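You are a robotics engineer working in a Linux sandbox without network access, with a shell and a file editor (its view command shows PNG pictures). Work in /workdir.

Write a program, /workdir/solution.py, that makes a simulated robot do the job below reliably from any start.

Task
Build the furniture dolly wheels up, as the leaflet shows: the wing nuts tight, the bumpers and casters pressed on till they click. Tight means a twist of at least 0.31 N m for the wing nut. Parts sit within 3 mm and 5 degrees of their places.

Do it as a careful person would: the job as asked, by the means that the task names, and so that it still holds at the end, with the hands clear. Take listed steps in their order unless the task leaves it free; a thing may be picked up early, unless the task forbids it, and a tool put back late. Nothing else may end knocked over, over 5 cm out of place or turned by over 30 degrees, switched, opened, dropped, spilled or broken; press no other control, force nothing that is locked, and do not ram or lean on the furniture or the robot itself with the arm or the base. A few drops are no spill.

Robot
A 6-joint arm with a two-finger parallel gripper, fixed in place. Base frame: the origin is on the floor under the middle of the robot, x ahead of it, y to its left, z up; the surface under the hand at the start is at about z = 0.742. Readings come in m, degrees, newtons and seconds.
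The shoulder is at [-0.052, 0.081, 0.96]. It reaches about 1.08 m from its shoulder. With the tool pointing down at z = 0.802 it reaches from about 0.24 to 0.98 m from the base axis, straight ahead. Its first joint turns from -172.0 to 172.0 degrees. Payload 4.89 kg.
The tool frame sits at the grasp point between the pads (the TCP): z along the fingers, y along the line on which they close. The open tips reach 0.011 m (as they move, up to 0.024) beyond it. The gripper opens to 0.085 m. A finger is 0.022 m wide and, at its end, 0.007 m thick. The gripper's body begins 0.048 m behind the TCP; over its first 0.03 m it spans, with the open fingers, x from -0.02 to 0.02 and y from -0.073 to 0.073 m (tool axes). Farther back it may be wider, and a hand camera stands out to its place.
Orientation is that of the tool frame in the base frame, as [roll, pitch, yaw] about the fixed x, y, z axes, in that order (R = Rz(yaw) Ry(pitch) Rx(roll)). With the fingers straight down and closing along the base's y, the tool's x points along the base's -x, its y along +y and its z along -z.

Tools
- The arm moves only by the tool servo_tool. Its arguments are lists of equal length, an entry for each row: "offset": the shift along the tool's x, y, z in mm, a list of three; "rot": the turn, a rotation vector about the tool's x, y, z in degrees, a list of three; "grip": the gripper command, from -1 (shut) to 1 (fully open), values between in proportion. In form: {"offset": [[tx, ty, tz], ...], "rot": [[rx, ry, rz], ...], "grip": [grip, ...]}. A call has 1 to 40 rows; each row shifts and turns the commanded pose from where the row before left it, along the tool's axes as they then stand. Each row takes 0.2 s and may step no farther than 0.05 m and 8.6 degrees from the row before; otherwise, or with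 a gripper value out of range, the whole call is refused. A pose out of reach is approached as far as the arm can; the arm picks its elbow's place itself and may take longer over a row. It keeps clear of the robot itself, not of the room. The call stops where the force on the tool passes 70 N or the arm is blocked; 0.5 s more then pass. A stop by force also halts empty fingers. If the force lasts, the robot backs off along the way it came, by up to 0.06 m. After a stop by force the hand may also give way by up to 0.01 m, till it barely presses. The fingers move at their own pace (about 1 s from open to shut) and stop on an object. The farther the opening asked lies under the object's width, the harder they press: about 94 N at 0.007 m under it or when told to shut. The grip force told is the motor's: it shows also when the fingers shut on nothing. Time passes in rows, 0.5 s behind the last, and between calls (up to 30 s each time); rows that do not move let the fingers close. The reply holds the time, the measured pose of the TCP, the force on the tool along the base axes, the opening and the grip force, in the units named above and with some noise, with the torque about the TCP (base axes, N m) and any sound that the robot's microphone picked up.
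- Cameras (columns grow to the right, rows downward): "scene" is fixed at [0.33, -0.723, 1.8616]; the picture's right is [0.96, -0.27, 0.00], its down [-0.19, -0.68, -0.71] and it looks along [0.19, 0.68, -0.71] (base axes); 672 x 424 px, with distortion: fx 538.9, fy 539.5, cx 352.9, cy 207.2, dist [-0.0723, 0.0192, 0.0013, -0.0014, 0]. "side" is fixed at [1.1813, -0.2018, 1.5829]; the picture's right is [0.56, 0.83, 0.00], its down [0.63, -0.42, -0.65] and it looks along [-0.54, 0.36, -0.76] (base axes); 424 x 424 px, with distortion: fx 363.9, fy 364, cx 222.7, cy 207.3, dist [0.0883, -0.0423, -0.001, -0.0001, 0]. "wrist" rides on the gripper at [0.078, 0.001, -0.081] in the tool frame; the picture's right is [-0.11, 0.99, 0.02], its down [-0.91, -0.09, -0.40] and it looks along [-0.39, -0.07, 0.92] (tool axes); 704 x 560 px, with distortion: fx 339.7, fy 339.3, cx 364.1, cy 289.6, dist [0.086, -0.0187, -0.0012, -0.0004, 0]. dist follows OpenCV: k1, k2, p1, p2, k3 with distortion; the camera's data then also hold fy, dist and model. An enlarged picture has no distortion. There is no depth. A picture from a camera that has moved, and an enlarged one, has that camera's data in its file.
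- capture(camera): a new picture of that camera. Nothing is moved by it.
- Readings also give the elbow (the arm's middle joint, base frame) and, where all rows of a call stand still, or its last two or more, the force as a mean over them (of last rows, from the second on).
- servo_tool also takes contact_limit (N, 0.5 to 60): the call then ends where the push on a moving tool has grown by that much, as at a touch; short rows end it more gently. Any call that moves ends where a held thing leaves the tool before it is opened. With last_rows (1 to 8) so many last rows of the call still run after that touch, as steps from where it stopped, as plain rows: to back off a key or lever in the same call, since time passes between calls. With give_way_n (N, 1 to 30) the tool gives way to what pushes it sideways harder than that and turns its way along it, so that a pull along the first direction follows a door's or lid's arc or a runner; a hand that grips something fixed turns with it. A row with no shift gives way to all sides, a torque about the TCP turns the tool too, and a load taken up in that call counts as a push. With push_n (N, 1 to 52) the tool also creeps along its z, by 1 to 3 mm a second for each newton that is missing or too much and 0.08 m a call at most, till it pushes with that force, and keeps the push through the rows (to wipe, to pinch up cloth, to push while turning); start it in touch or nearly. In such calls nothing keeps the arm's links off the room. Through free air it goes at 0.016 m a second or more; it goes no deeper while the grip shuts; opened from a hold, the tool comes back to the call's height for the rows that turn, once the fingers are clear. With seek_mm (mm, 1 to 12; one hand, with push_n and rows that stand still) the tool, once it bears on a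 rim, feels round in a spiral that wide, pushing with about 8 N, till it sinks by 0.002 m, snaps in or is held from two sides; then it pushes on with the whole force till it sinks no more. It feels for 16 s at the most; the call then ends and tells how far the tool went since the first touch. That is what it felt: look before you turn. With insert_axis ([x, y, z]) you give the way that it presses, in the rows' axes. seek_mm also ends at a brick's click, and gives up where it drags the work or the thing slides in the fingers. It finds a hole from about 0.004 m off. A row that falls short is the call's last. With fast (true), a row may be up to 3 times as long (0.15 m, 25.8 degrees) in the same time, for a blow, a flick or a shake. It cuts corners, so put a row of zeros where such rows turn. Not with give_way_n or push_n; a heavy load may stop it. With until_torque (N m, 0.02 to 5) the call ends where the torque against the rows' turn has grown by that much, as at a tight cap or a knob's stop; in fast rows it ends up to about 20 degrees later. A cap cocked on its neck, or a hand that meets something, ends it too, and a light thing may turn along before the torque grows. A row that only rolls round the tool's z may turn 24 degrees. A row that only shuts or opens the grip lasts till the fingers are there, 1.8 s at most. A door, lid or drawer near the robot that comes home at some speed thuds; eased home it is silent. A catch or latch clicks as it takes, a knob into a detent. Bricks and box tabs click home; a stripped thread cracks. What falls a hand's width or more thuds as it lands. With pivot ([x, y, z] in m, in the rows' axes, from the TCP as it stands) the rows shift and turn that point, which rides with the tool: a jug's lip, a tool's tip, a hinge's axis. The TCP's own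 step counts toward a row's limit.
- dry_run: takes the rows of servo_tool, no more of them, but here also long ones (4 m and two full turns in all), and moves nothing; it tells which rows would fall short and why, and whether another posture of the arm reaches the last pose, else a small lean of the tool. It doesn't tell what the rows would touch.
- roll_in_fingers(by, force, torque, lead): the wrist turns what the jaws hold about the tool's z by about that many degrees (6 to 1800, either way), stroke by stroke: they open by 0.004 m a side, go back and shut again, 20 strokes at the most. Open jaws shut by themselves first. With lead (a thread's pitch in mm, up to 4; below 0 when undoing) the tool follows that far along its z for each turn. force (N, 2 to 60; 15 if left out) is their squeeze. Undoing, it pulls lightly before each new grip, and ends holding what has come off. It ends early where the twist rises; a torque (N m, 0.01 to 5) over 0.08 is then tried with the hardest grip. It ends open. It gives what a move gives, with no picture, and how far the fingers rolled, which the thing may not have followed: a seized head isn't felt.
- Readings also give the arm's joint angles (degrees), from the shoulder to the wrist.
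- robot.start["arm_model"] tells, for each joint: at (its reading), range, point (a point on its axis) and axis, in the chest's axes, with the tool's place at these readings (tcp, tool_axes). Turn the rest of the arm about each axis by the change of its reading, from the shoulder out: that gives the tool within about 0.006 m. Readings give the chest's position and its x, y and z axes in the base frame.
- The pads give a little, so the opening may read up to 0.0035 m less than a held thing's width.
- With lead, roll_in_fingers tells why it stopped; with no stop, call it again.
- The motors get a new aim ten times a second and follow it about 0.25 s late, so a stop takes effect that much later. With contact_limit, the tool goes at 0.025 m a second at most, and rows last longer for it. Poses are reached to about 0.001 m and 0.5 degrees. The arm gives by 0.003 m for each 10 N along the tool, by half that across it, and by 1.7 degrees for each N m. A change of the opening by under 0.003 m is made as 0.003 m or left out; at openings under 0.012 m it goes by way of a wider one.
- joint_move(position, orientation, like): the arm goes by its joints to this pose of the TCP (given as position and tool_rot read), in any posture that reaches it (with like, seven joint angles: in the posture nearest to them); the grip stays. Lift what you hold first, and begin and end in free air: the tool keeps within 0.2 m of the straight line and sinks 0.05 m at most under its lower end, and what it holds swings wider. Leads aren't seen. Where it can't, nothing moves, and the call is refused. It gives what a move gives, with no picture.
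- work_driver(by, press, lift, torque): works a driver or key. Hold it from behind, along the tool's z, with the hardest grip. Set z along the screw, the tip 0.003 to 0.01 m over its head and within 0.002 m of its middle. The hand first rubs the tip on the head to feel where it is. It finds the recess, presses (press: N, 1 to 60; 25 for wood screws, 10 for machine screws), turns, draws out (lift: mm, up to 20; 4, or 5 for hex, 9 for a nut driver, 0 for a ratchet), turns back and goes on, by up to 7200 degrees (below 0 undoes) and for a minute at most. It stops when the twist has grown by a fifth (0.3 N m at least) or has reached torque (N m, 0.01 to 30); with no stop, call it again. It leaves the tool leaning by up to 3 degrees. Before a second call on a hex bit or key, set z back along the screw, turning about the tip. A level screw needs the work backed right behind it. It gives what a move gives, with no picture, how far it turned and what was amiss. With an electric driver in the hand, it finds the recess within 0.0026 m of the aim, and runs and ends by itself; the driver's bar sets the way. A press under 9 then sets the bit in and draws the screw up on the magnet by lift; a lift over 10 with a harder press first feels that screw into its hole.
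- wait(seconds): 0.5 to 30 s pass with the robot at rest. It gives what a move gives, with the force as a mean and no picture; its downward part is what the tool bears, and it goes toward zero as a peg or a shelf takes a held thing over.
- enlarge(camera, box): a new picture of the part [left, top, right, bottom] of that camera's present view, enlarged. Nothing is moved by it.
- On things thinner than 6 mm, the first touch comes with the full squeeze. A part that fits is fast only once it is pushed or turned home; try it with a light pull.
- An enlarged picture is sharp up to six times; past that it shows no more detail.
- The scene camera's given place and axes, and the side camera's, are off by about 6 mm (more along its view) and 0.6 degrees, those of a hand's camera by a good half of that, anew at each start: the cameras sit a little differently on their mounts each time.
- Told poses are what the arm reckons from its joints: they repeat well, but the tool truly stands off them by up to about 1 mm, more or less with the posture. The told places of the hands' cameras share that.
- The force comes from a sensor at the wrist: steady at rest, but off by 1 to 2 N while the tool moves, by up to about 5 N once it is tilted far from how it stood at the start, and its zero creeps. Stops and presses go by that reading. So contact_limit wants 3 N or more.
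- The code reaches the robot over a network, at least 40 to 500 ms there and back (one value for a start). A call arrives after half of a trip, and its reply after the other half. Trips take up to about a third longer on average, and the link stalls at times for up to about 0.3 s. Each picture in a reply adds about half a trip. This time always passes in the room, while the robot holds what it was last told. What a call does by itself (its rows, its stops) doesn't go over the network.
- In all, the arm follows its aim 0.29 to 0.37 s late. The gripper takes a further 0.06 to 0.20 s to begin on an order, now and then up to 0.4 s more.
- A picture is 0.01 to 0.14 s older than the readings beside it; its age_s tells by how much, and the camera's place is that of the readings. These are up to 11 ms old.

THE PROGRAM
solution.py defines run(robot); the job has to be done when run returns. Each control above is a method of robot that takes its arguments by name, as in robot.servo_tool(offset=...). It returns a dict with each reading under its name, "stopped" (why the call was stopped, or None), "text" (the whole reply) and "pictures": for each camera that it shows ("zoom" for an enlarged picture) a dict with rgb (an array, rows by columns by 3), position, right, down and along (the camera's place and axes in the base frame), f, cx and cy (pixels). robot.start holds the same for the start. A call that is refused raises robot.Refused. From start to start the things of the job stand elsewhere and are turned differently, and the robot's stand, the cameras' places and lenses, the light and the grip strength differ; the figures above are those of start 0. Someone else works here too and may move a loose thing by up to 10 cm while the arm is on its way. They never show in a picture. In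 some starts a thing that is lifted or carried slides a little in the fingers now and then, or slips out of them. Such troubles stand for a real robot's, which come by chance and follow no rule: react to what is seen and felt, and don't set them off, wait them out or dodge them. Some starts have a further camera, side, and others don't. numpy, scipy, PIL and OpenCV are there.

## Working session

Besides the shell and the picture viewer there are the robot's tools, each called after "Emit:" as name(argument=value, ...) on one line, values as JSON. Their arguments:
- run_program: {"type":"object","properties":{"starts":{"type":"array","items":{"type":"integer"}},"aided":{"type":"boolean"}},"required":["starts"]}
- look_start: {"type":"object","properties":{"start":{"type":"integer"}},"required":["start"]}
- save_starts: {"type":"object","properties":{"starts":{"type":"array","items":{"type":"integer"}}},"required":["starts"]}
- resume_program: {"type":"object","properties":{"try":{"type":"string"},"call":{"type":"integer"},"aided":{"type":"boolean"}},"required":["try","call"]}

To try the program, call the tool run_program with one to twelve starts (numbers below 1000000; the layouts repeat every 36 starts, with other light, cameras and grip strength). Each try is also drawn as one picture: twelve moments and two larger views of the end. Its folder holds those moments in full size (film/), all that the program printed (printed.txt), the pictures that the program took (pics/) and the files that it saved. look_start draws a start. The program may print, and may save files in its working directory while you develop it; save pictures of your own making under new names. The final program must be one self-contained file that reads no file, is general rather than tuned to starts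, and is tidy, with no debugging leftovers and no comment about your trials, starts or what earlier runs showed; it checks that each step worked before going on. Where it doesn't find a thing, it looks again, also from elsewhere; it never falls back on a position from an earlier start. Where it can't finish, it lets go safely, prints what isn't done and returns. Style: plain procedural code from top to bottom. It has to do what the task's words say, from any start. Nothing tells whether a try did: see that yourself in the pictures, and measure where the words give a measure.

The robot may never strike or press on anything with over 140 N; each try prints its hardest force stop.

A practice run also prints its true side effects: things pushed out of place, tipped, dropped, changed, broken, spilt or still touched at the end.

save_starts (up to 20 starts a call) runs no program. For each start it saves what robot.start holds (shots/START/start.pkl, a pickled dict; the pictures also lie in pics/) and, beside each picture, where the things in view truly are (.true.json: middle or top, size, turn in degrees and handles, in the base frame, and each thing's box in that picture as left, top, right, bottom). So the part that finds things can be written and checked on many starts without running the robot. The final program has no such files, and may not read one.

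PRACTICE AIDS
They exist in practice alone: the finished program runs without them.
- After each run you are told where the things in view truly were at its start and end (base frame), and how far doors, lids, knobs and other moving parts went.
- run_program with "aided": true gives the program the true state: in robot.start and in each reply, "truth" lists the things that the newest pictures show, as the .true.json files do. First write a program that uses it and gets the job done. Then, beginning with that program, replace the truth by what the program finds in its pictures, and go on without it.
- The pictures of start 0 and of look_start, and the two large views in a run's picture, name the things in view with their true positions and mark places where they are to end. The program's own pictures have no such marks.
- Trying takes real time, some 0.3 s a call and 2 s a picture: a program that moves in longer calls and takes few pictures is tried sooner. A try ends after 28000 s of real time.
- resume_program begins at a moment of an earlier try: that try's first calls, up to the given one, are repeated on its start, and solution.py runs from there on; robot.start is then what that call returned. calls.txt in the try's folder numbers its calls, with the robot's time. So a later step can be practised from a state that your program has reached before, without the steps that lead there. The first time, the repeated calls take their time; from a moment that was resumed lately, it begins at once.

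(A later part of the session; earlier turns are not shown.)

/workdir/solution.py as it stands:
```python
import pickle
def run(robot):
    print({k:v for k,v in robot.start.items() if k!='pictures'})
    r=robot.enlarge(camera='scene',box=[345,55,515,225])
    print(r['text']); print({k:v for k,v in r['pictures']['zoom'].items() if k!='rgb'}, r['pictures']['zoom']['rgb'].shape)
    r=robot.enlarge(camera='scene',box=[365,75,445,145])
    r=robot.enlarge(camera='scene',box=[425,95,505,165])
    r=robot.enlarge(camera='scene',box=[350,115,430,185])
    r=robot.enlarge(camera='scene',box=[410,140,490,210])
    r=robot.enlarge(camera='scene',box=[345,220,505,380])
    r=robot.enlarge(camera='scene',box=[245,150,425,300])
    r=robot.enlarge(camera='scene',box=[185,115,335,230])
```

View /workdir/runs/002_start0/pics/001_zoom.png

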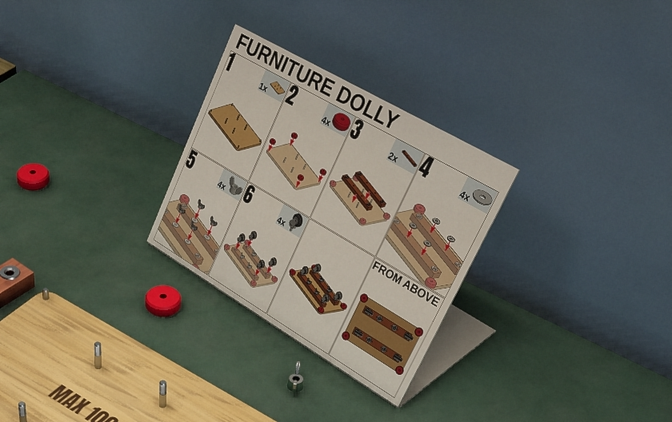

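View /workdir/runs/002_start0/pics/002_zoom.png

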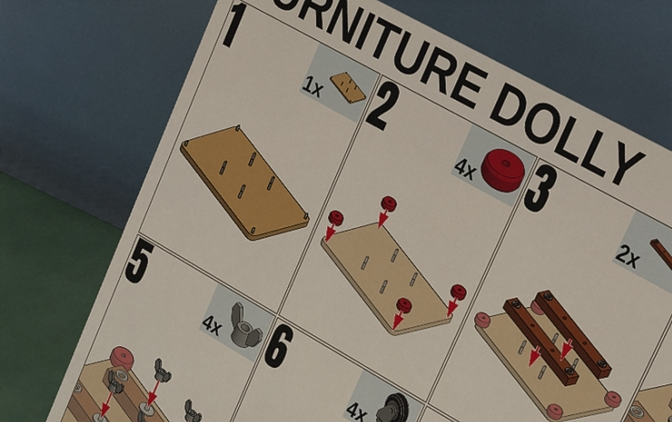

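View /workdir/runs/002_start0/pics/003_zoom.png

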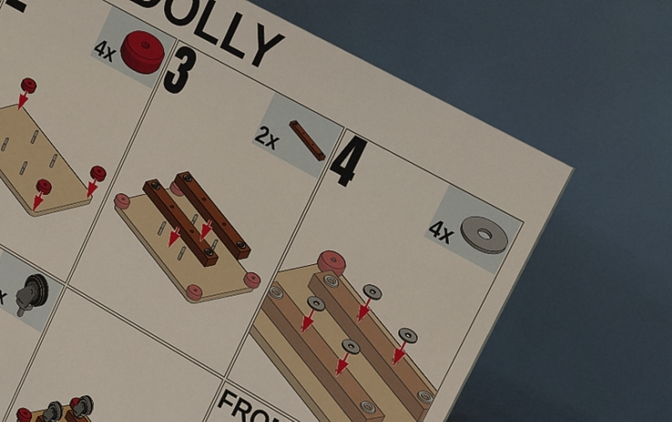

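View /workdir/runs/002_start0/pics/004_zoom.png

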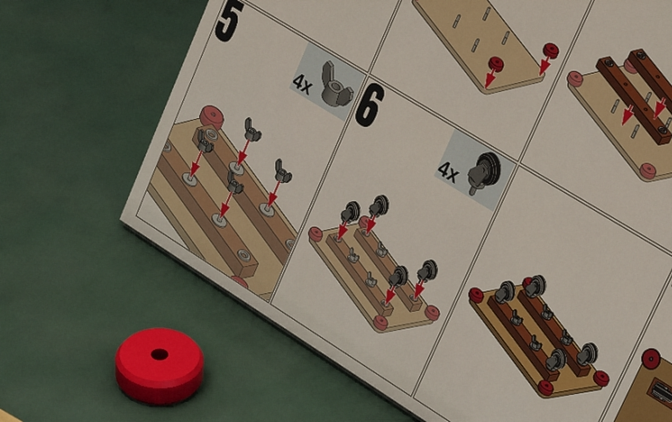

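View /workdir/runs/002_start0/pics/005_zoom.png

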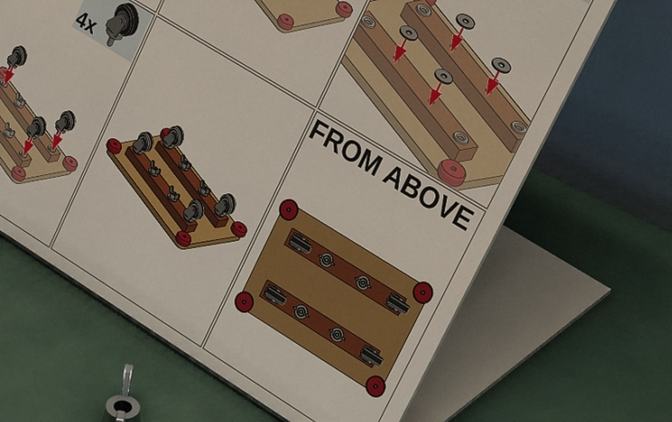

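View /workdir/runs/002_start0/pics/006_zoom.png

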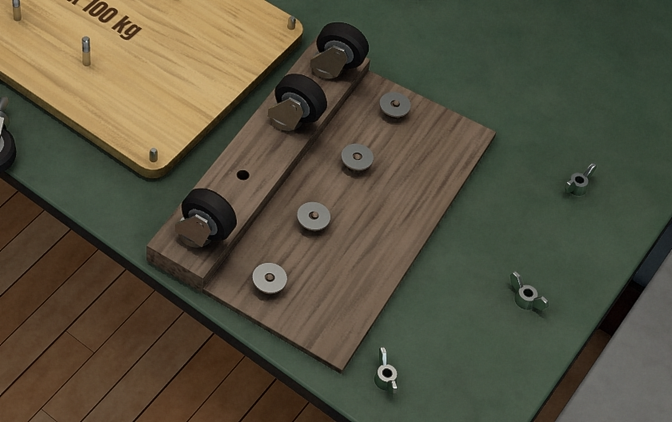

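View /workdir/runs/002_start0/pics/007_zoom.png

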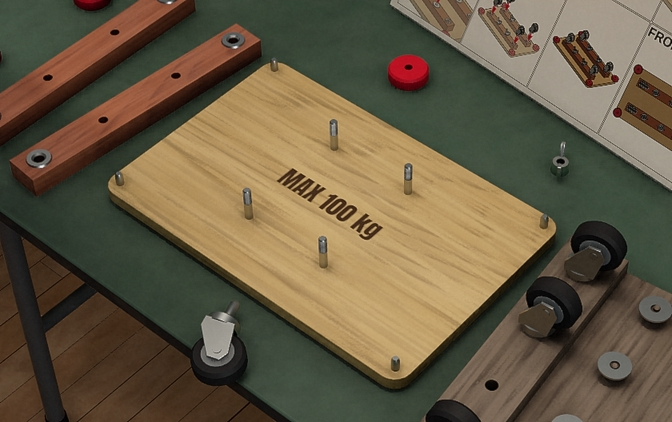

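View /workdir/runs/002_start0/pics/008_zoom.png

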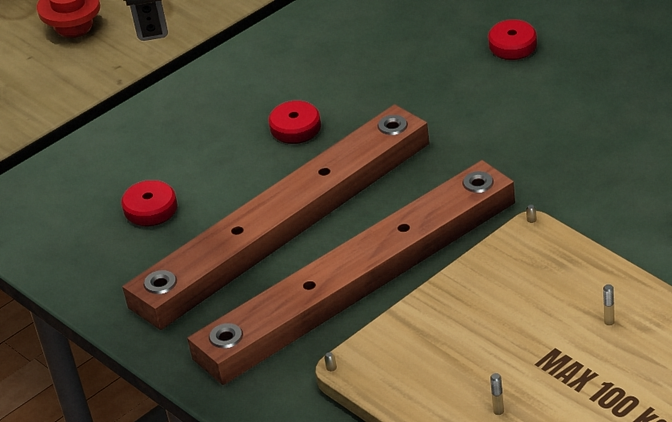

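```bash
cd /workdir && mkdir -p v && cat > mont.py <<'E'
import sys
from PIL import Image, ImageDraw
def mont(files,out,cols=2,scale=1.0,labels=None):
    ims=[Image.open(f).convert('RGB') if isinstance(f,str) else Image.fromarray(f) for f in files]
    w=int(max(i.width for i in ims)*scale);h=int(max(i.height for i in ims)*scale)
    rows=(len(ims)+cols-1)//cols
    M=Image.new('RGB',(w*cols,h*rows))
    for k,i in enumerate(ims):
        i=i.resize((int(i.width*scale),int(i.height*scale)),Image.LANCZOS)
        t=labels[k] if labels else (files[k][-32:] if isinstance(files[k],str) else str(k))
        ImageDraw.Draw(i).text((3,3),t,fill=(255,255,0))
        M.paste(i,((k%cols)*w,(k//cols)*h))
    M.save(out)
if __name__=='__main__':
    mont(sys.argv[4:],sys.argv[1],int(sys.argv[2]),float(sys.argv[3]))
E
python3 mont.py v/a.png 3 1 shots/{1,2,3,4,5,6,7,8,9}/pics/000_scene.png; python3 mont.py v/b.png 3 1 shots/{10,11,12,13,14,15,16,17,18}/pics/000_scene.png
python3 - <<'E'
import json,glob,pickle
for s in range(20):
    T={}
    for f in glob.glob(f'shots/{s}/pics/*.true.json'):
        for t in json.load(open(f))['things']:
            T[(t['name'],tuple(t['centre']))]=t
    st=pickle.load(open(f'shots/{s}/start.pkl','rb'))
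    print(s,st['position'],st['tool_rot'],st['joint angles'],list(st['pictures']))
    for n in ['caster batten','washer','corner bumper','wing nut','caster']:
        L=[t for k,t in T.items() if k[0]==n]
        if L: print('  ',n,L[0]['size'],[(t['centre'][0],t['centre'][1],t['centre'][2],int(t['yaw']),t['tilt']) for t in L])
    o=[k for k in T if k[0] not in ['caster batten','washer','corner bumper','wing nut','caster']]
    if o: print(o)
E
```

```text
0 [0.2819, 0.5374, 1.03] [180.0, 0.0, -179.9] [54.2, 11.9, 0.0, 93.4, 105.3, 90.0, 54.2] ['scene', 'wrist', 'side']
   caster batten [0.311, 0.042, 0.027] [(0.403, 0.501, 0.755, 30, 0), (0.353, 0.588, 0.755, 35, 0)]
   washer [0.031, 0.031, 0.002] [(0.632, -0.079, 0.764, -31, 0), (0.695, -0.026, 0.764, 135, 0), (0.761, 0.028, 0.764, 120, 0), (0.822, 0.08, 0.764, -45, 0)]
   corner bumper [0.046, 0.043, 0.017] [(0.243, 0.635, 0.75, 12, 0), (0.379, 0.713, 0.75, -139, 0), (0.596, 0.783, 0.75, 166, 0), (0.698, 0.479, 0.75, 132, 0)]
   wing nut [0.044, 0.02, 0.023] [(0.701, -0.192, 0.753, 83, 0), (0.962, -0.05, 0.753, -158, 0), (0.856, -0.152, 0.753, 111, 0)]
   caster [0.04, 0.033, 0.073] [(0.583, -0.02, 0.781, -50, 0), (0.426, 0.166, 0.758, -37, 94), (0.711, 0.086, 0.781, -50, 0)]
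1 [0.2938, 0.4535, 1.0207] [-180.0, 0.0, -179.9] [47.5, 2.6, 0.0, 105.5, 108.1, 90.0, 47.4] ['scene', 'wrist', 'side']
   caster batten [0.305, 0.041, 0.026] [(0.406, 0.547, 0.76, 17, 0), (0.341, 0.628, 0.76, 15, 0)]
   washer [0.031, 0.031, 0.002] [(0.622, -0.048, 0.768, 107, 0), (0.695, -0.008, 0.768, -59, 0), (0.765, 0.031, 0.768, -71, 0), (0.836, 0.067, 0.768, -73, 0)]
   corner bumper [0.045, 0.043, 0.016] [(0.328, 0.391, 0.755, -149, 0), (0.576, 0.846, 0.755, -175, 0), (0.503, 0.743, 0.755, -90, 0), (0.361, 0.808, 0.755, -106, 0)]
   wing nut [0.043, 0.019, 0.022] [(0.901, -0.067, 0.758, -55, 0), (0.996, 0.088, 0.758, -73, 0), (0.719, -0.172, 0.758, 89, 0)]
   caster [0.04, 0.033, 0.071] [(0.586, 0.018, 0.785, -62, 0), (0.658, 0.057, 0.785, -62, 0), (0.501, 0.087, 0.762, 20, 92)]
2 [0.3576, 0.4194, 1.0666] [-179.9, 0.0, 180.0] [39.6, 1.7, 0.0, 99.5, 101.1, 90.0, 39.5] ['scene', 'wrist', 'side']
   caster batten [0.324, 0.043, 0.028] [(0.351, 0.624, 0.75, 48, 0), (0.312, 0.688, 0.75, 45, 0)]
   washer [0.032, 0.032, 0.002] [(0.71, 0.094, 0.758, -46, 0), (0.772, 0.156, 0.758, 128, 0), (0.831, 0.217, 0.758, -45, 0), (0.893, 0.277, 0.758, 117, 0)]
   corner bumper [0.048, 0.045, 0.017] [(0.224, 0.829, 0.744, -152, 0), (0.148, 0.667, 0.744, -22, 0), (0.511, 0.829, 0.744, 133, 0), (0.426, 0.877, 0.744, 69, 0)]
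   wing nut [0.045, 0.021, 0.024] [(0.823, 0.162, 0.756, -58, 0), (0.992, 0.315, 0.748, -67, 0), (0.902, 0.045, 0.748, -116, 0)]
   caster [0.042, 0.035, 0.076] [(0.653, 0.15, 0.777, -45, 0), (0.714, 0.211, 0.777, -45, 0), (0.914, 0.423, 0.753, -125, 92)]
3 [0.3135, 0.315, 1.0851] [-180.0, 0.0, -180.0] [31.8, -14.7, 0.0, 111.1, 96.4, 90.0, 31.8] ['scene', 'wrist', 'side']
   caster batten [0.318, 0.042, 0.028] [(0.337, 0.641, 0.752, 40, 0), (0.287, 0.766, 0.752, 36, 0)]
   washer [0.032, 0.032, 0.002] [(0.672, 0.125, 0.761, -58, 0), (0.734, 0.182, 0.761, 131, 0), (0.797, 0.239, 0.761, 130, 0), (0.86, 0.296, 0.761, -32, 0)]
   corner bumper [0.047, 0.044, 0.017] [(0.291, 0.48, 0.747, -133, 0), (0.12, 0.784, 0.747, -177, 0), (0.471, 0.795, 0.747, -70, 0), (0.157, 0.873, 0.747, -32, 0)]
   wing nut [0.044, 0.02, 0.023] [(0.852, 0.038, 0.75, 44, 0), (0.761, 0.013, 0.75, -69, 0), (0.524, 0.22, 0.75, 108, 0)]
   caster [0.041, 0.034, 0.074] [(0.381, 0.357, 0.755, -164, 93), (1.004, 0.211, 0.755, 78, 92), (0.785, 0.509, 0.755, 10, 92)]
4 [0.5839, 0.184, 1.0776] [-180.0, 0.0, -180.0] [5.4, 7.0, 0.0, 92.1, 99.1, 90.0, 5.4] ['scene', 'wrist', 'side']
   caster batten [0.301, 0.04, 0.026] [(0.473, 0.587, 0.751, -148, 0), (0.358, 0.617, 0.751, 22, 0)]
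   washer [0.03, 0.03, 0.002] [(0.659, -0.036, 0.759, -57, 0), (0.727, 0.008, 0.759, -57, 0), (0.794, 0.051, 0.759, -57, 0), (0.861, 0.095, 0.759, -57, 0)]
   corner bumper [0.044, 0.042, 0.016] [(0.278, 0.707, 0.746, 134, 0), (0.642, 0.761, 0.746, 124, 0), (0.164, 0.663, 0.746, -134, 0), (0.522, 0.786, 0.746, 81, 0)]
   wing nut [0.042, 0.019, 0.022] [(0.653, -0.132, 0.749, -163, 0), (0.892, 0.046, 0.757, -105, 0), (0.712, -0.175, 0.749, -176, 0)]
   caster [0.039, 0.032, 0.07] [(0.855, -0.11, 0.754, -25, 93), (0.952, -0.058, 0.754, -30, 92), (0.908, 0.232, 0.754, -41, 93)]
5 [0.1962, 0.4704, 1.0414] [180.0, 0.0, -180.0] [58.0, -1.0, 0.0, 106.0, 105.0, 90.1, 58.0] ['scene', 'wrist', 'side']
   caster batten [0.308, 0.041, 0.027] [(0.319, 0.651, 0.747, 39, 0), (0.239, 0.707, 0.747, 45, 0)]
   washer [0.031, 0.031, 0.002] [(0.544, 0.059, 0.755, 140, 0), (0.607, 0.114, 0.755, -73, 0), (0.668, 0.166, 0.755, 116, 0), (0.731, 0.219, 0.755, 133, 0)]
   corner bumper [0.045, 0.043, 0.016] [(0.404, 0.886, 0.741, -111, 0), (0.196, 0.486, 0.741, -163, 0), (0.319, 0.869, 0.741, -38, 0), (0.245, 0.894, 0.741, 33, 0)]
   wing nut [0.043, 0.019, 0.023] [(0.777, 0.073, 0.744, 6, 0), (0.581, -0.006, 0.753, -34, 0), (0.681, -0.09, 0.744, -51, 0)]
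   caster [0.04, 0.033, 0.072] [(0.706, -0.013, 0.749, 41, 92), (0.557, 0.17, 0.772, -55, 0), (0.422, 0.189, 0.749, -160, 92)]
6 [0.4703, 0.3227, 1.0356] [-180.0, 0.0, 179.9] [23.3, 3.7, 0.0, 102.1, 105.8, 90.0, 23.4] ['scene', 'wrist', 'side']
   caster batten [0.289, 0.038, 0.025] [(0.524, 0.347, 0.757, 25, 0), (0.628, 0.654, 0.757, -87, 0)]
   washer [0.029, 0.029, 0.002] [(0.559, -0.233, 0.765, -78, 0), (0.634, -0.218, 0.765, -78, 0), (0.71, -0.202, 0.765, -78, 0), (0.785, -0.186, 0.765, -78, 0)]
   corner bumper [0.042, 0.04, 0.015] [(0.505, 0.442, 0.753, 152, 0), (0.497, 0.585, 0.753, -85, 0), (0.415, 0.624, 0.753, 168, 0), (0.751, 0.406, 0.753, 80, 0)]
   wing nut [0.04, 0.018, 0.021] [(0.536, -0.374, 0.755, -54, 0), (0.749, -0.254, 0.763, 168, 0), (0.829, -0.085, 0.755, -76, 0)]
   caster [0.038, 0.031, 0.067] [(0.425, -0.03, 0.76, 112, 93), (0.93, -0.242, 0.76, 48, 93), (0.666, -0.416, 0.76, 3, 93)]
7 [0.5202, 0.2077, 1.0201] [179.9, 0.0, -179.8] [8.8, 1.9, 0.0, 106.3, 108.2, 89.9, 8.7] ['scene', 'wrist', 'side']
   caster batten [0.278, 0.037, 0.024] [(0.07, 0.645, 0.749, 57, 0), (-0.025, 0.692, 0.749, 52, 0)]
   washer [0.028, 0.028, 0.002] [(0.462, 0.178, 0.757, -53, 0), (0.505, 0.239, 0.757, -47, 0), (0.548, 0.299, 0.757, 141, 0), (0.591, 0.359, 0.757, -41, 0)]
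   corner bumper [0.041, 0.039, 0.015] [(-0.126, 0.665, 0.745, -60, 0), (-0.124, 0.766, 0.745, 126, 0), (-0.017, 0.889, 0.745, 22, 0), (0.09, 0.92, 0.745, 158, 0)]
   wing nut [0.039, 0.018, 0.02] [(0.732, 0.371, 0.748, -174, 0), (0.684, 0.198, 0.748, 1, 0), (0.62, 0.559, 0.748, -4, 0)]
   caster [0.036, 0.03, 0.065] [(0.213, 0.347, 0.752, 145, 92), (0.45, 0.278, 0.773, -35, 0), (0.741, 0.274, 0.752, -159, 92)]
8 [0.553, 0.0909, 1.0066] [-180.0, 0.0, 180.0] [-5.0, 2.0, 0.0, 108.3, 110.3, 90.0, -5.0] ['scene', 'wrist', 'side']
   caster batten [0.303, 0.04, 0.026] [(0.534, 0.538, 0.754, 26, 0), (0.663, 0.74, 0.754, -147, 0)]
   washer [0.03, 0.03, 0.002] [(0.733, -0.018, 0.762, 123, 0), (0.802, 0.024, 0.762, 123, 0), (0.871, 0.065, 0.762, 137, 0), (0.941, 0.108, 0.762, -39, 0)]
   corner bumper [0.044, 0.042, 0.016] [(0.454, 0.583, 0.749, -41, 0), (0.416, 0.786, 0.749, 60, 0), (0.359, 0.627, 0.749, 2, 0), (0.605, 0.833, 0.749, 131, 0)]
   wing nut [0.042, 0.019, 0.022] [(0.628, 0.079, 0.752, 82, 0), (0.894, -0.02, 0.76, 46, 0), (0.665, -0.04, 0.752, -67, 0)]
   caster [0.039, 0.032, 0.071] [(1.022, 0.212, 0.757, 67, 92), (0.764, 0.087, 0.779, -59, 0), (0.817, 0.424, 0.757, 17, 92)]
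9 [0.4113, 0.4341, 1.0594] [179.9, 0.0, 180.0] [37.1, 7.8, 0.0, 93.9, 101.8, 90.0, 37.1] ['scene', 'wrist', 'side']
   caster batten [0.308, 0.041, 0.027] [(0.409, 0.648, 0.761, 36, 0), (0.394, 0.783, 0.761, -142, 0)]
   washer [0.031, 0.031, 0.002] [(0.7, 0.132, 0.769, 119, 0), (0.766, 0.18, 0.769, 113, 0), (0.832, 0.226, 0.769, 113, 0), (0.9, 0.275, 0.769, -70, 0)]
   corner bumper [0.045, 0.043, 0.016] [(0.167, 0.79, 0.755, -84, 0), (0.23, 0.673, 0.755, 168, 0), (0.328, 0.832, 0.755, 87, 0), (0.57, 0.79, 0.755, 13, 0)]
   wing nut [0.043, 0.02, 0.023] [(0.776, -0.046, 0.758, -13, 0), (0.846, 0.024, 0.758, -50, 0), (1.043, 0.366, 0.758, 112, 0)]
   caster [0.04, 0.033, 0.072] [(0.443, 0.385, 0.763, 56, 92), (0.96, 0.092, 0.763, -53, 92), (0.94, 0.401, 0.763, 17, 92)]
10 [0.4436, 0.4213, 0.9914] [180.0, 0.0, 180.0] [34.1, 12.0, 0.0, 99.2, 111.3, 90.0, 34.1] ['scene', 'wrist', 'side']
   caster batten [0.302, 0.04, 0.026] [(0.335, 0.659, 0.753, 38, 0), (0.274, 0.726, 0.753, 50, 0)]
   washer [0.03, 0.03, 0.002] [(0.583, 0.121, 0.761, -55, 0), (0.648, 0.169, 0.761, 128, 0), (0.715, 0.214, 0.761, 112, 0), (0.78, 0.261, 0.761, -42, 0)]
   corner bumper [0.044, 0.042, 0.016] [(0.143, 0.853, 0.748, 127, 0), (0.43, 0.908, 0.748, -142, 0), (0.171, 0.773, 0.748, -63, 0), (0.237, 0.87, 0.748, -161, 0)]
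   wing nut [0.042, 0.019, 0.022] [(0.726, -0.032, 0.751, 77, 0), (0.892, 0.133, 0.751, -114, 0), (0.739, 0.45, 0.751, -2, 0)]
   caster [0.039, 0.032, 0.07] [(0.54, 0.183, 0.778, -55, 0), (0.776, 0.034, 0.755, 55, 92), (0.451, 0.189, 0.755, 131, 92)]
11 [0.3359, 0.4479, 1.0317] [-180.0, 0.1, -179.9] [43.6, 4.4, 0.0, 101.9, 106.3, 90.1, 43.5] ['scene', 'wrist', 'side']
   caster batten [0.307, 0.041, 0.027] [(0.338, 0.662, 0.748, 41, 0), (0.302, 0.729, 0.748, 44, 0)]
   washer [0.031, 0.031, 0.002] [(0.617, 0.134, 0.756, -37, 0), (0.684, 0.182, 0.756, 124, 0), (0.751, 0.227, 0.756, -64, 0), (0.817, 0.275, 0.756, 105, 0)]
   corner bumper [0.045, 0.043, 0.016] [(0.115, 0.768, 0.742, -177, 0), (0.144, 0.839, 0.742, 92, 0), (0.21, 0.8, 0.742, 55, 0), (0.299, 0.831, 0.742, -109, 0)]
   wing nut [0.043, 0.019, 0.023] [(0.681, 0.122, 0.754, -97, 0), (0.714, -0.005, 0.746, -66, 0), (0.855, 0.2, 0.754, -142, 0)]
   caster [0.04, 0.033, 0.072] [(0.572, 0.195, 0.773, -55, 0), (0.652, 0.599, 0.75, -97, 92), (0.861, 0.421, 0.75, 167, 92)]
12 [0.4137, 0.4696, 1.0023] [-180.0, 0.0, 180.0] [39.9, 13.9, 0.0, 95.2, 109.1, 90.0, 39.9] ['scene', 'wrist', 'side']
   caster batten [0.318, 0.042, 0.028] [(0.398, 0.69, 0.759, 28, 0), (0.285, 0.731, 0.759, 35, 0)]
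   washer [0.032, 0.032, 0.002] [(0.616, 0.08, 0.768, 143, 0), (0.677, 0.138, 0.768, 131, 0), (0.737, 0.2, 0.768, 134, 0), (0.799, 0.26, 0.768, 138, 0)]
   corner bumper [0.047, 0.044, 0.017] [(0.093, 0.731, 0.754, 85, 0), (0.231, 0.814, 0.754, -39, 0), (0.317, 0.837, 0.754, 12, 0), (0.454, 0.895, 0.754, 124, 0)]
   wing nut [0.044, 0.02, 0.023] [(0.768, 0.012, 0.757, -155, 0), (0.679, 0.031, 0.766, 41, 0), (0.697, -0.066, 0.757, -173, 0)]
   caster [0.041, 0.034, 0.074] [(0.457, 0.196, 0.762, -103, 93), (0.689, 0.536, 0.762, -141, 93), (0.828, 0.078, 0.762, 130, 93)]
13 [0.4778, 0.2797, 1.0832] [-180.0, 0.1, 180.0] [18.3, -0.4, 0.0, 99.2, 98.9, 90.0, 18.3] ['scene', 'wrist', 'side']
   caster batten [0.314, 0.042, 0.027] [(0.417, 0.443, 0.759, 32, 0), (0.35, 0.497, 0.759, 35, 0)]
   washer [0.031, 0.031, 0.002] [(0.641, -0.115, 0.767, -68, 0), (0.711, -0.066, 0.767, 125, 0), (0.782, -0.02, 0.767, 123, 0), (0.849, 0.026, 0.767, 134, 0)]
   corner bumper [0.046, 0.044, 0.017] [(0.175, 0.636, 0.754, -102, 0), (0.278, 0.583, 0.754, -54, 0), (0.266, 0.688, 0.754, -22, 0), (0.469, 0.741, 0.754, -162, 0)]
   wing nut [0.044, 0.02, 0.023] [(0.547, -0.08, 0.757, 141, 0), (0.701, -0.238, 0.757, -56, 0), (0.898, 0.183, 0.757, -111, 0)]
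   caster [0.041, 0.033, 0.073] [(0.512, 0.001, 0.762, -177, 92), (0.667, -0.004, 0.785, -56, 0), (0.737, 0.043, 0.785, -45, 0)]
14 [0.3663, 0.4462, 0.9837] [-180.0, 0.0, -180.0] [41.2, 8.7, 0.0, 104.5, 113.2, 90.0, 41.2] ['scene', 'wrist', 'side']
   caster batten [0.323, 0.043, 0.028] [(0.208, 0.743, 0.757, 52, 0), (0.094, 0.729, 0.757, 52, 0)]
   washer [0.032, 0.032, 0.002] [(0.643, 0.251, 0.765, -34, 0), (0.686, 0.323, 0.765, 133, 0), (0.729, 0.398, 0.765, -40, 0), (0.774, 0.471, 0.765, -11, 0)]
   corner bumper [0.047, 0.045, 0.017] [(0.203, 0.48, 0.751, 115, 0), (0.06, 0.931, 0.751, 133, 0), (0.212, 0.963, 0.751, -59, 0), (0.017, 0.814, 0.751, 165, 0)]
   wing nut [0.045, 0.02, 0.024] [(0.809, 0.155, 0.755, -98, 0), (0.664, 0.287, 0.763, 144, 0), (0.865, 0.44, 0.763, 18, 0)]
   caster [0.042, 0.034, 0.075] [(0.504, 0.328, 0.773, 25, 37), (0.876, 0.285, 0.76, -31, 92), (0.476, 0.75, 0.76, -92, 93)]
15 [0.4348, -0.2009, 1.0714] [-179.9, -0.1, 180.0] [-46.5, -11.3, 0.0, 110.6, 99.3, 90.1, -46.5] ['scene', 'wrist', 'side']
   caster batten [0.301, 0.04, 0.026] [(0.627, 0.253, 0.757, 5, 0), (0.604, 0.323, 0.757, 5, 0)]
   washer [0.03, 0.03, 0.002] [(0.512, -0.363, 0.765, 108, 0), (0.593, -0.35, 0.765, -61, 0), (0.672, -0.336, 0.765, -76, 0), (0.752, -0.321, 0.765, 99, 0)]
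   corner bumper [0.044, 0.042, 0.016] [(0.675, 0.527, 0.752, -169, 0), (0.499, 0.402, 0.752, 103, 0), (0.418, 0.495, 0.752, -170, 0), (0.787, 0.426, 0.752, 81, 0)]
   wing nut [0.042, 0.019, 0.022] [(0.509, -0.486, 0.755, -21, 0), (0.59, -0.521, 0.755, 40, 0), (0.888, -0.28, 0.755, -104, 0)]
   caster [0.039, 0.032, 0.07] [(0.457, -0.189, 0.759, 114, 92), (0.705, -0.511, 0.759, 11, 92), (0.8, 0.082, 0.759, 47, 92)]
16 [0.6213, -0.0628, 1.0389] [180.0, 0.1, -180.0] [-20.2, 9.3, 0.0, 95.2, 104.6, 89.9, -20.2] ['scene', 'wrist', 'side']
   caster batten [0.309, 0.041, 0.027] [(0.377, 0.461, 0.752, 36, 0), (0.535, 0.674, 0.752, 29, 0)]
   washer [0.031, 0.031, 0.002] [(0.646, -0.097, 0.76, -55, 0), (0.716, -0.053, 0.76, 142, 0), (0.785, -0.008, 0.76, 137, 0), (0.856, 0.036, 0.76, 125, 0)]
   corner bumper [0.045, 0.043, 0.016] [(0.271, 0.586, 0.747, -115, 0), (0.212, 0.527, 0.747, -112, 0), (0.413, 0.753, 0.747, -8, 0), (0.192, 0.647, 0.747, -97, 0)]
   wing nut [0.043, 0.02, 0.023] [(0.926, -0.108, 0.75, 111, 0), (0.977, 0.056, 0.75, -23, 0), (0.792, -0.151, 0.75, 17, 0)]
   caster [0.04, 0.033, 0.072] [(0.754, -0.223, 0.755, -17, 93), (0.675, 0.011, 0.778, -57, 0), (0.788, 0.279, 0.755, -75, 93)]
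17 [0.5592, -0.1133, 1.0639] [-180.0, 0.0, -179.9] [-28.0, 1.4, 0.0, 100.2, 101.6, 90.0, -28.1] ['scene', 'wrist', 'side']
   caster batten [0.291, 0.039, 0.025] [(0.395, 0.597, 0.757, 52, 0), (0.36, 0.7, 0.757, 56, 0)]
   washer [0.029, 0.029, 0.002] [(0.687, 0.096, 0.764, -29, 0), (0.744, 0.149, 0.764, -50, 0), (0.803, 0.201, 0.764, -64, 0), (0.86, 0.253, 0.764, -45, 0)]
   corner bumper [0.043, 0.041, 0.016] [(0.163, 0.756, 0.752, -116, 0), (0.124, 0.671, 0.752, -83, 0), (0.511, 0.883, 0.752, 43, 0), (0.21, 0.67, 0.752, 35, 0)]
   wing nut [0.041, 0.018, 0.021] [(0.871, 0.083, 0.755, 26, 0), (0.936, 0.118, 0.755, 22, 0), (0.843, -0.009, 0.755, -95, 0)]
   caster [0.038, 0.031, 0.068] [(0.639, 0.149, 0.781, -47, 0), (1.005, 0.161, 0.759, -11, 92), (0.514, 0.225, 0.759, 13, 92)]
18 [0.3481, 0.2928, 1.0602] [-180.0, 0.0, -180.0] [26.4, -13.2, 0.0, 113.8, 100.6, 90.0, 26.4] ['scene', 'wrist', 'side']
   caster batten [0.289, 0.039, 0.025] [(0.491, 0.569, 0.752, -157, 0), (0.31, 0.589, 0.752, 15, 0)]
   washer [0.029, 0.029, 0.002] [(0.609, -0.046, 0.76, -70, 0), (0.678, -0.014, 0.76, -58, 0), (0.747, 0.02, 0.76, 124, 0), (0.816, 0.054, 0.76, 119, 0)]
   corner bumper [0.042, 0.04, 0.015] [(0.315, 0.449, 0.747, -32, 0), (0.33, 0.722, 0.747, -69, 0), (0.496, 0.713, 0.747, 0, 0), (0.232, 0.674, 0.747, 52, 0)]
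   wing nut [0.04, 0.018, 0.021] [(0.766, -0.121, 0.75, -66, 0), (0.935, -0.045, 0.75, 115, 0), (0.776, 0.396, 0.75, -32, 0)]
   caster [0.038, 0.031, 0.067] [(0.693, -0.181, 0.755, 136, 93), (1.002, -0.026, 0.755, -179, 93), (0.453, 0.14, 0.755, -82, 93)]
19 [0.5992, 0.033, 1.015] [-180.0, -0.1, 179.9] [-10.9, 7.0, 0.0, 101.5, 108.5, 90.1, -10.8] ['scene', 'wrist', 'side']
   caster batten [0.324, 0.043, 0.028] [(0.482, 0.571, 0.762, 37, 0), (0.442, 0.622, 0.762, 40, 0)]
   washer [0.032, 0.032, 0.002] [(0.716, 0.009, 0.771, -59, 0), (0.788, 0.052, 0.771, 98, 0), (0.863, 0.096, 0.771, 108, 0), (0.937, 0.141, 0.771, 122, 0)]
   corner bumper [0.047, 0.045, 0.017] [(0.391, 0.698, 0.757, -127, 0), (0.658, 0.773, 0.757, 93, 0), (0.288, 0.653, 0.757, 145, 0), (0.4, 0.841, 0.757, 137, 0)]
   wing nut [0.045, 0.021, 0.024] [(0.829, -0.102, 0.76, 80, 0), (0.957, 0.059, 0.769, 76, 0), (0.752, -0.039, 0.769, -158, 0)]
   caster [0.042, 0.035, 0.076] [(0.674, 0.076, 0.789, -45, 0), (0.508, 0.24, 0.765, 57, 92), (0.974, 0.274, 0.765, -14, 92)]
```

View /workdir/v/a.png

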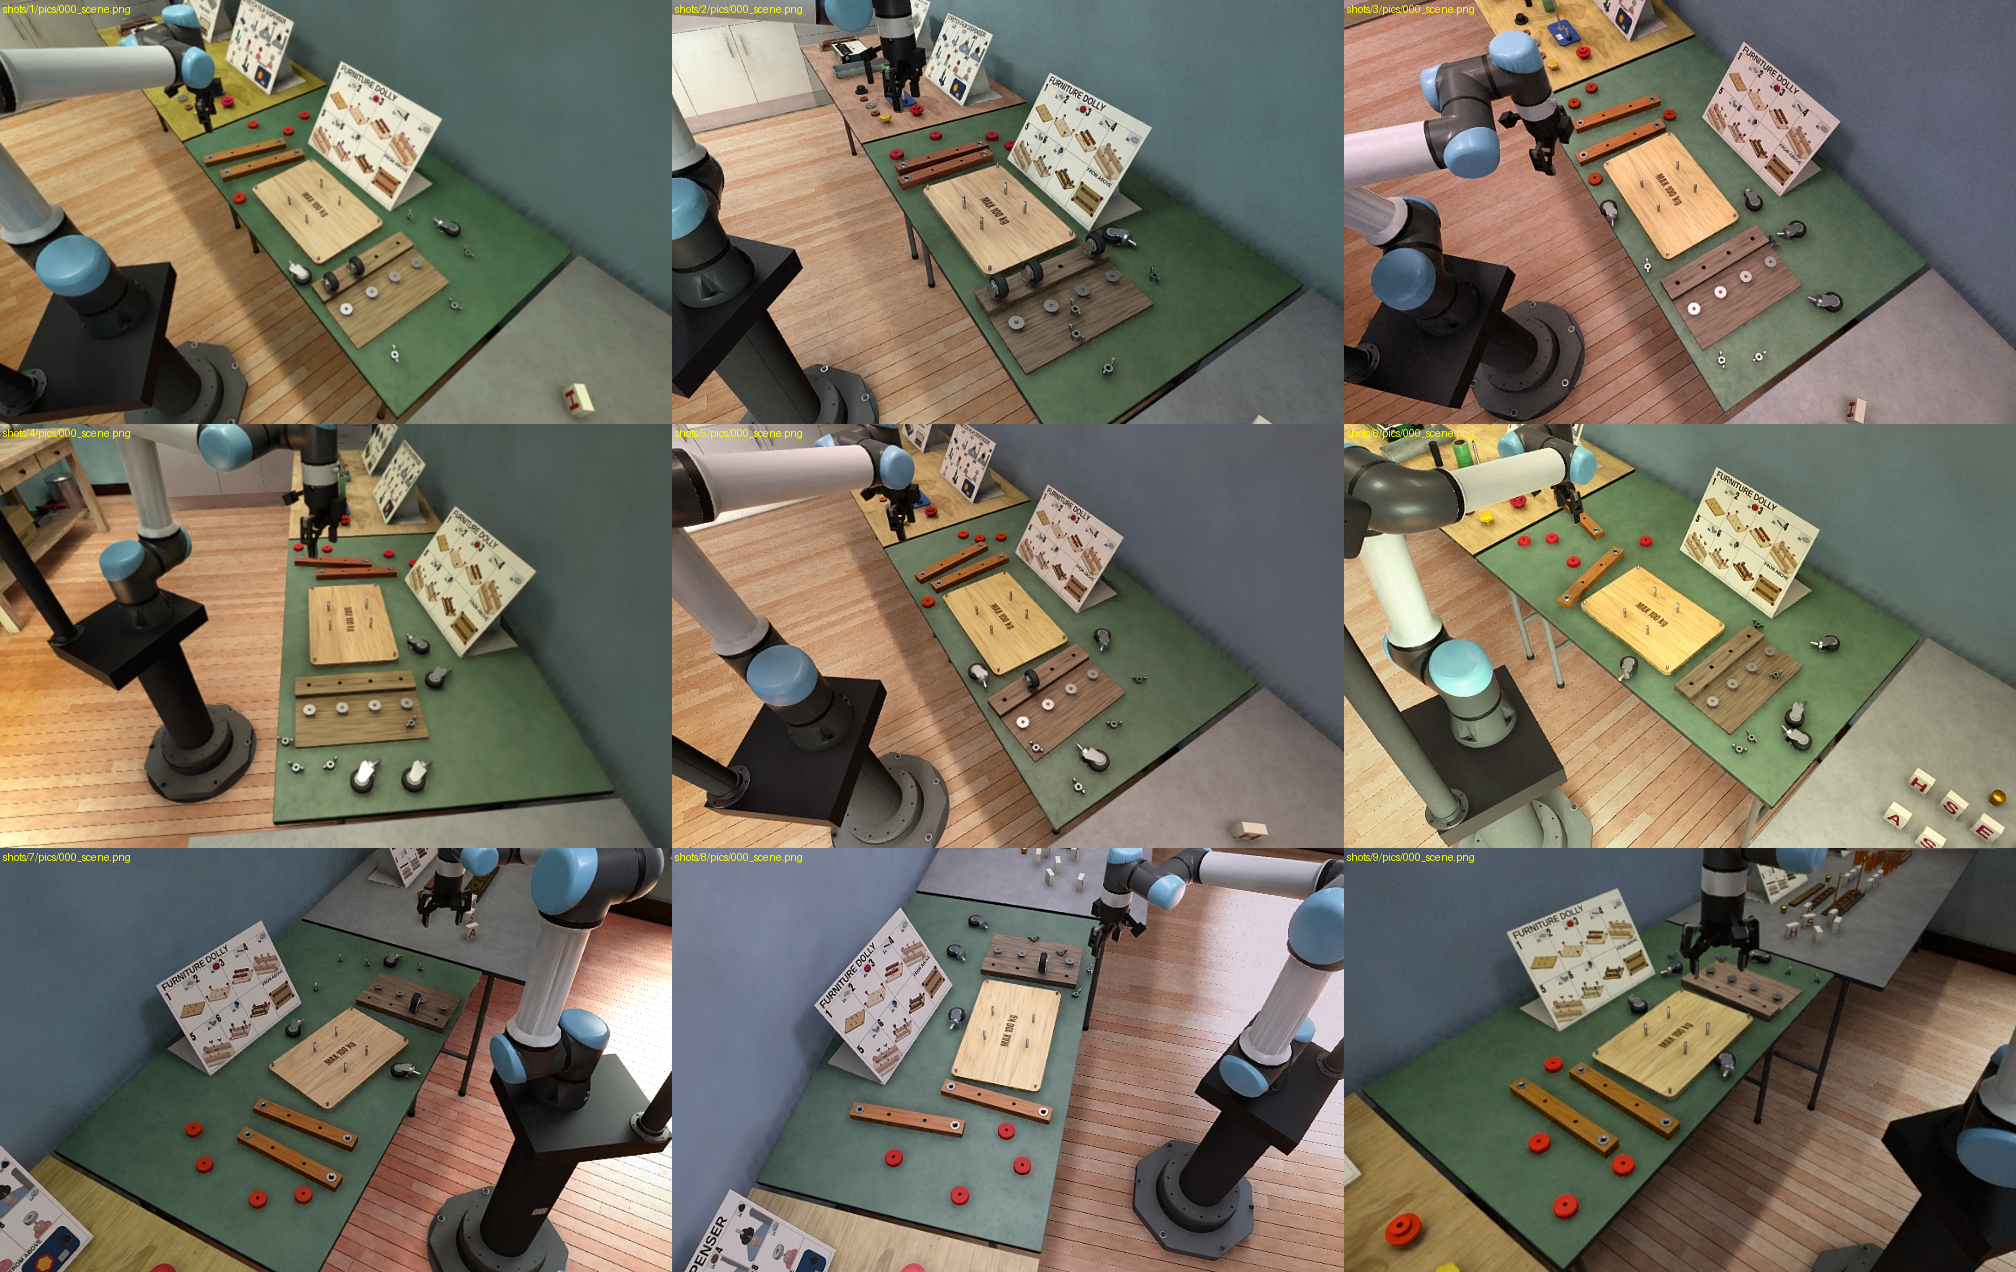

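View /workdir/v/b.png

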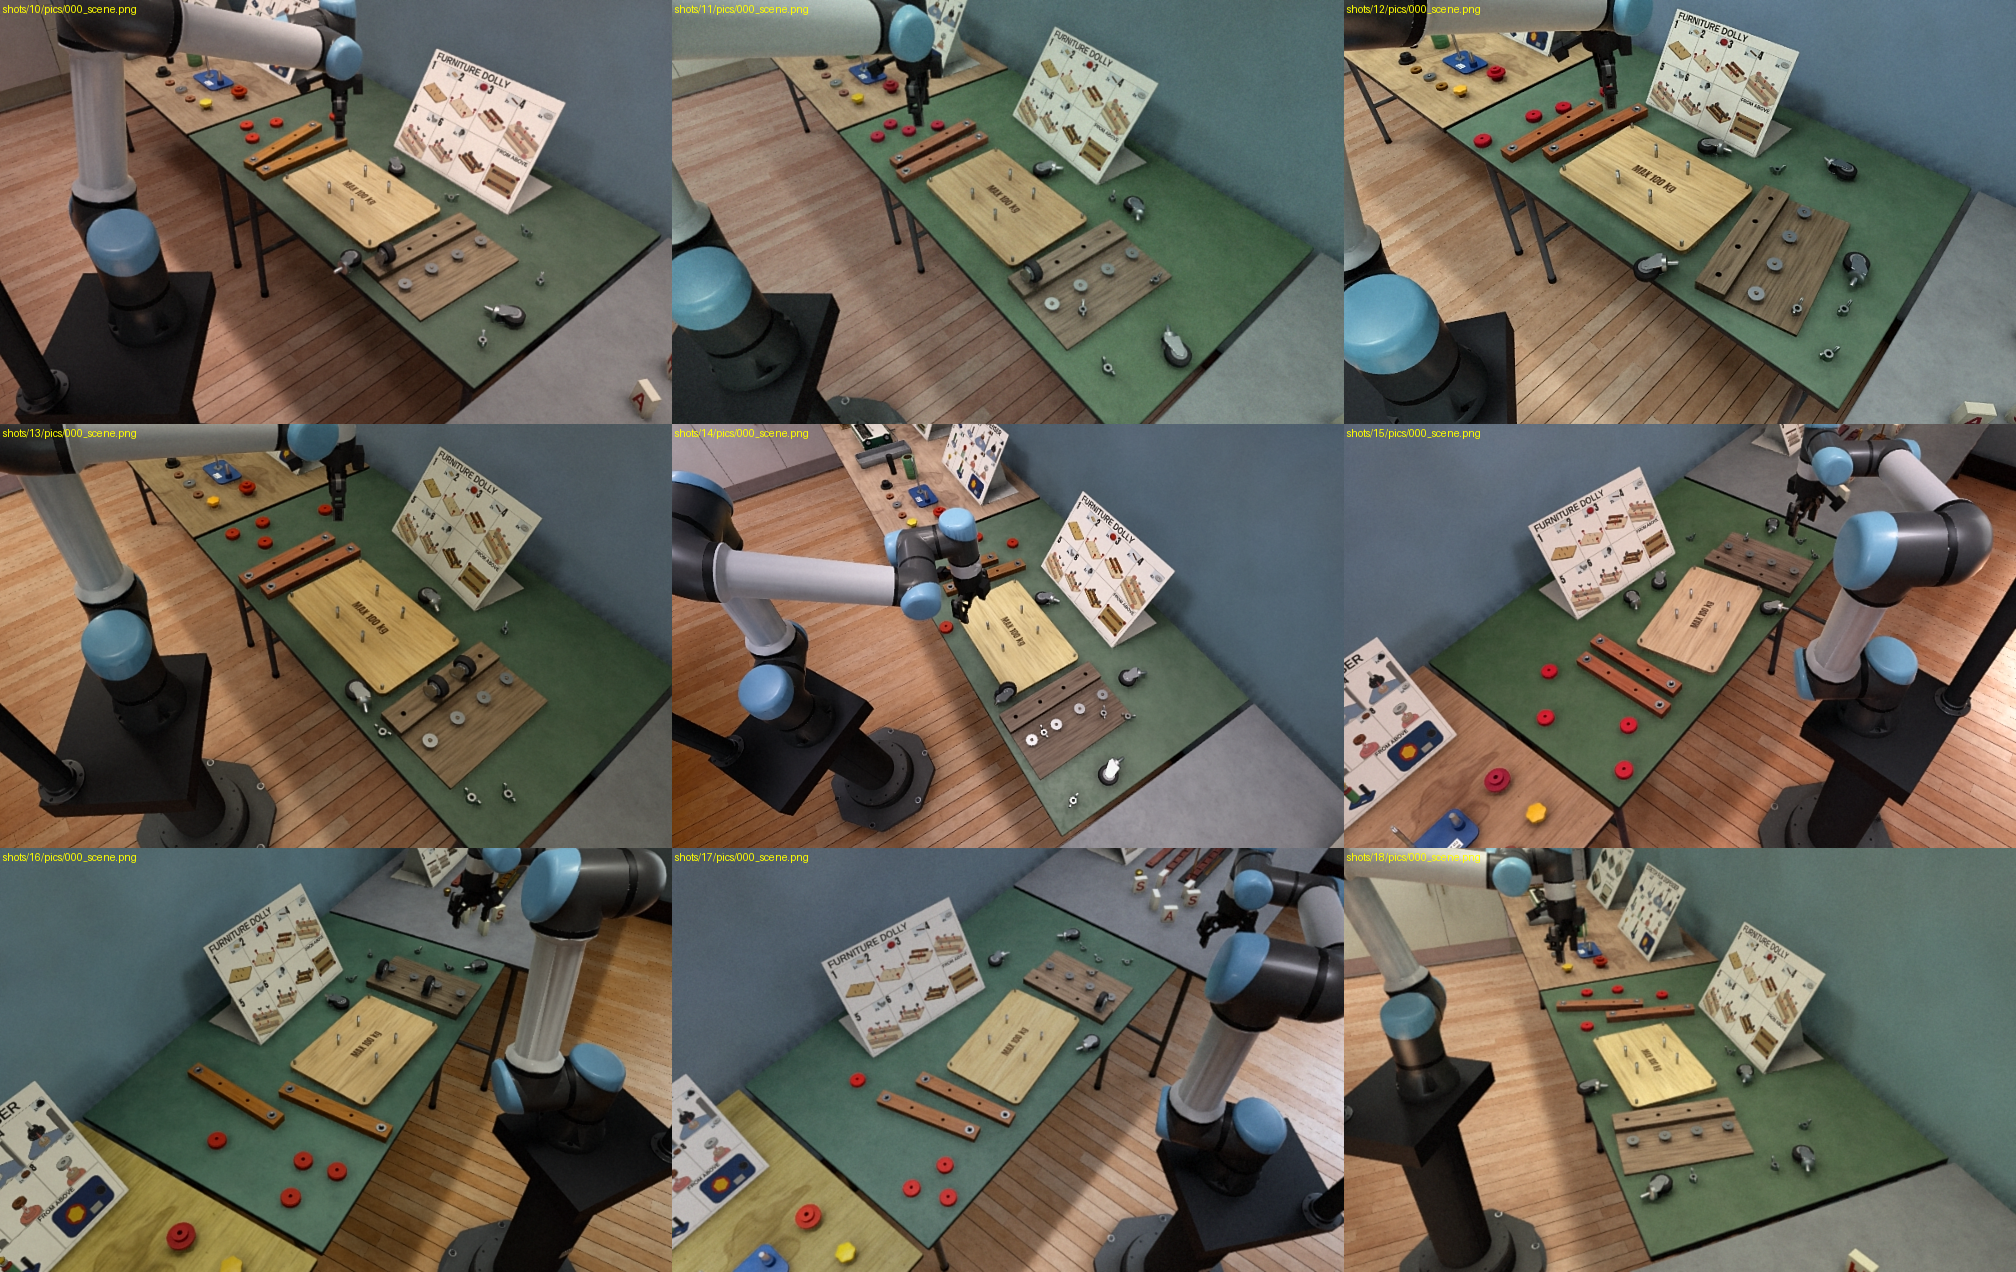

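```bash
cd /workdir && mkdir -p exp && cat > exp/lib0.py <<'E'
import numpy as np, cv2, pickle, time
from scipy.spatial.transform import Rotation as Rot
S={}
def note(r):
    S['r']=r; S['p']=np.array(r['position'],float); S['R']=Rot.from_euler('xyz',r['tool_rot'],degrees=True).as_matrix(); return r
def begin(robot,grip=1.0):
    S['robot']=robot; note(robot.start); S['grip']=grip; S['log']=[]
def Rz(a): return Rot.from_euler('z',a,degrees=True).as_matrix()
def Ry(a): return Rot.from_euler('y',a,degrees=True).as_matrix()
def Rx(a): return Rot.from_euler('x',a,degrees=True).as_matrix()
def down(psi,tilt=0): return Rz(psi)@Ry(-tilt)@np.diag([-1.,1,-1])
def g_of(w): return float(np.clip(w/0.085*2-1,-1,1))
def rows_to(p0,R0,p,R,step=0.045,turn=8.0):
    rv=Rot.from_matrix(R0.T@R).as_rotvec(degrees=True)
    n=max(1,int(np.ceil(max(np.linalg.norm(p-p0)/step,np.linalg.norm(rv)/turn))))
    off=[];rot=[];Rc=R0
    for i in range(n):
        off.append((Rc.T@(p-p0)/n*1000).tolist()); rot.append((rv/n).tolist()); Rc=Rc@Rot.from_rotvec(rv/n,degrees=True).as_matrix()
    return off,rot
def move(p,R=None,step=0.045,still=0,verbose=True,**kw):
    p=np.array(p,float); R=S['R'] if R is None else R
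    off,rot=rows_to(S['p'],S['R'],p,R,step)
    off+=[[0,0,0]]*still; rot+=[[0,0,0]]*still
    t=time.time(); c=S['r']['clock']
    for i in range(0,len(off),40):
        r=note(S['robot'].servo_tool(offset=off[i:i+40],rot=rot[i:i+40],grip=[S['grip']]*len(off[i:i+40]),**kw))
        if r['stopped']: break
    if verbose: print('move',np.round(p,4),'err mm',np.round((S['p']-p)*1000,1),'deg',np.round(Rot.from_matrix(S['R']@R.T).as_rotvec(degrees=True),2),'F',r['force'],'gap',r['finger_gap'],r['stopped'],'rows',len(off),'dt %.1f real %.1f'%(r['clock']-c,time.time()-t),list(r['pictures']))
    return r
def grip(w,n=1):
    S['grip']=g_of(w)
    r=note(S['robot'].servo_tool(offset=[[0,0,0]]*n,rot=[[0,0,0]]*n,grip=[S['grip']]*n))
    print('grip',w,r['finger_gap'],r['gripper_force'],r['force'],r['position']); return r
def cap(cam='wrist'):
    r=S['robot'].capture(camera=cam); return r['pictures'][cam]
def mount(robot):
    c=robot.start['pictures'].get('wrist') or cap()
    S['cp']=S['R'].T@(np.array(c['position'])-S['p']); S['cR']=S['R'].T@np.array([c['right'],c['down'],c['along']]).T; S['cam']=c
def zoom(P,half):
    c=S['cam']; q=(S['R']@S['cR']).T@(np.array(P)-S['p']-S['R']@S['cp'])
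    u=c['cx']+c['f']*q[0]/q[2]; v=c['cy']+c['f']*q[1]/q[2]; h=c['f']*half/q[2]
    H,W=c['rgb'].shape[:2]
    box=[int(max(0,u-h*W/H)),int(max(0,v-h)),int(min(W,u+h*W/H)),int(min(H,v+h))]
    t=time.time()
    r=S['robot'].enlarge(camera='wrist',box=box); z=r['pictures']['zoom']
    print('zoom',box,z['f'],z['cx'],z['cy'],z['rgb'].shape,'real %.1f'%(time.time()-t)); return z
def cam_over(P,d,R):
    return move(np.array(P)+[0,0,d]-R@S['cp'],R,still=1)
E
cat > exp/e1.py <<'E'
def run(robot):
    import os
    print(os.getcwd())
    begin(robot); mount(robot); print(S['cp'],S['cR'])
    r=move([0.5,0.3,1.15],down(30)); print(r['text']); print(r.keys())
    r=robot.capture(camera='wrist'); print(r['text'], r.keys()); print({k:v for k,v in r['pictures']['wrist'].items() if k!='rgb'})
    r=note(robot.wait(seconds=0.5)); print(r['text'])
    r=robot.enlarge(camera='wrist',box=[0,0,704,560]); print(r['text']); print({k:v for k,v in r['pictures']['zoom'].items() if k!='rgb'})
    for P,h in [((0.426,0.166,0.758),0.06),((0.583,-0.02,0.80),0.05),((0.695,-0.026,0.764),0.03),((0.701,-0.192,0.753),0.03),((0.243,0.635,0.75),0.035)]:
        psi=np.degrees(np.arctan2(P[1],P[0]))
        R=down(psi)
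        move([*S['p'][:2],0.95])
        cam_over(P,0.2,R); cap(); zoom(P,h)
        move(np.array(P)+[0,0,0.08]+R[:,0]*0.06,R,still=1); zoom(P,h)
    move([*S['p'][:2],0.95])
    for w in [0.07,0.05,0.03,0.02,0.01,0]:
        grip(w); cap()
    print(robot.dry_run(offset=[[-600,0,0]],rot=[[0,0,0]],grip=[1])['text'])
E
cat exp/lib0.py exp/e1.py > solution.py
```

```text
(no output)
```

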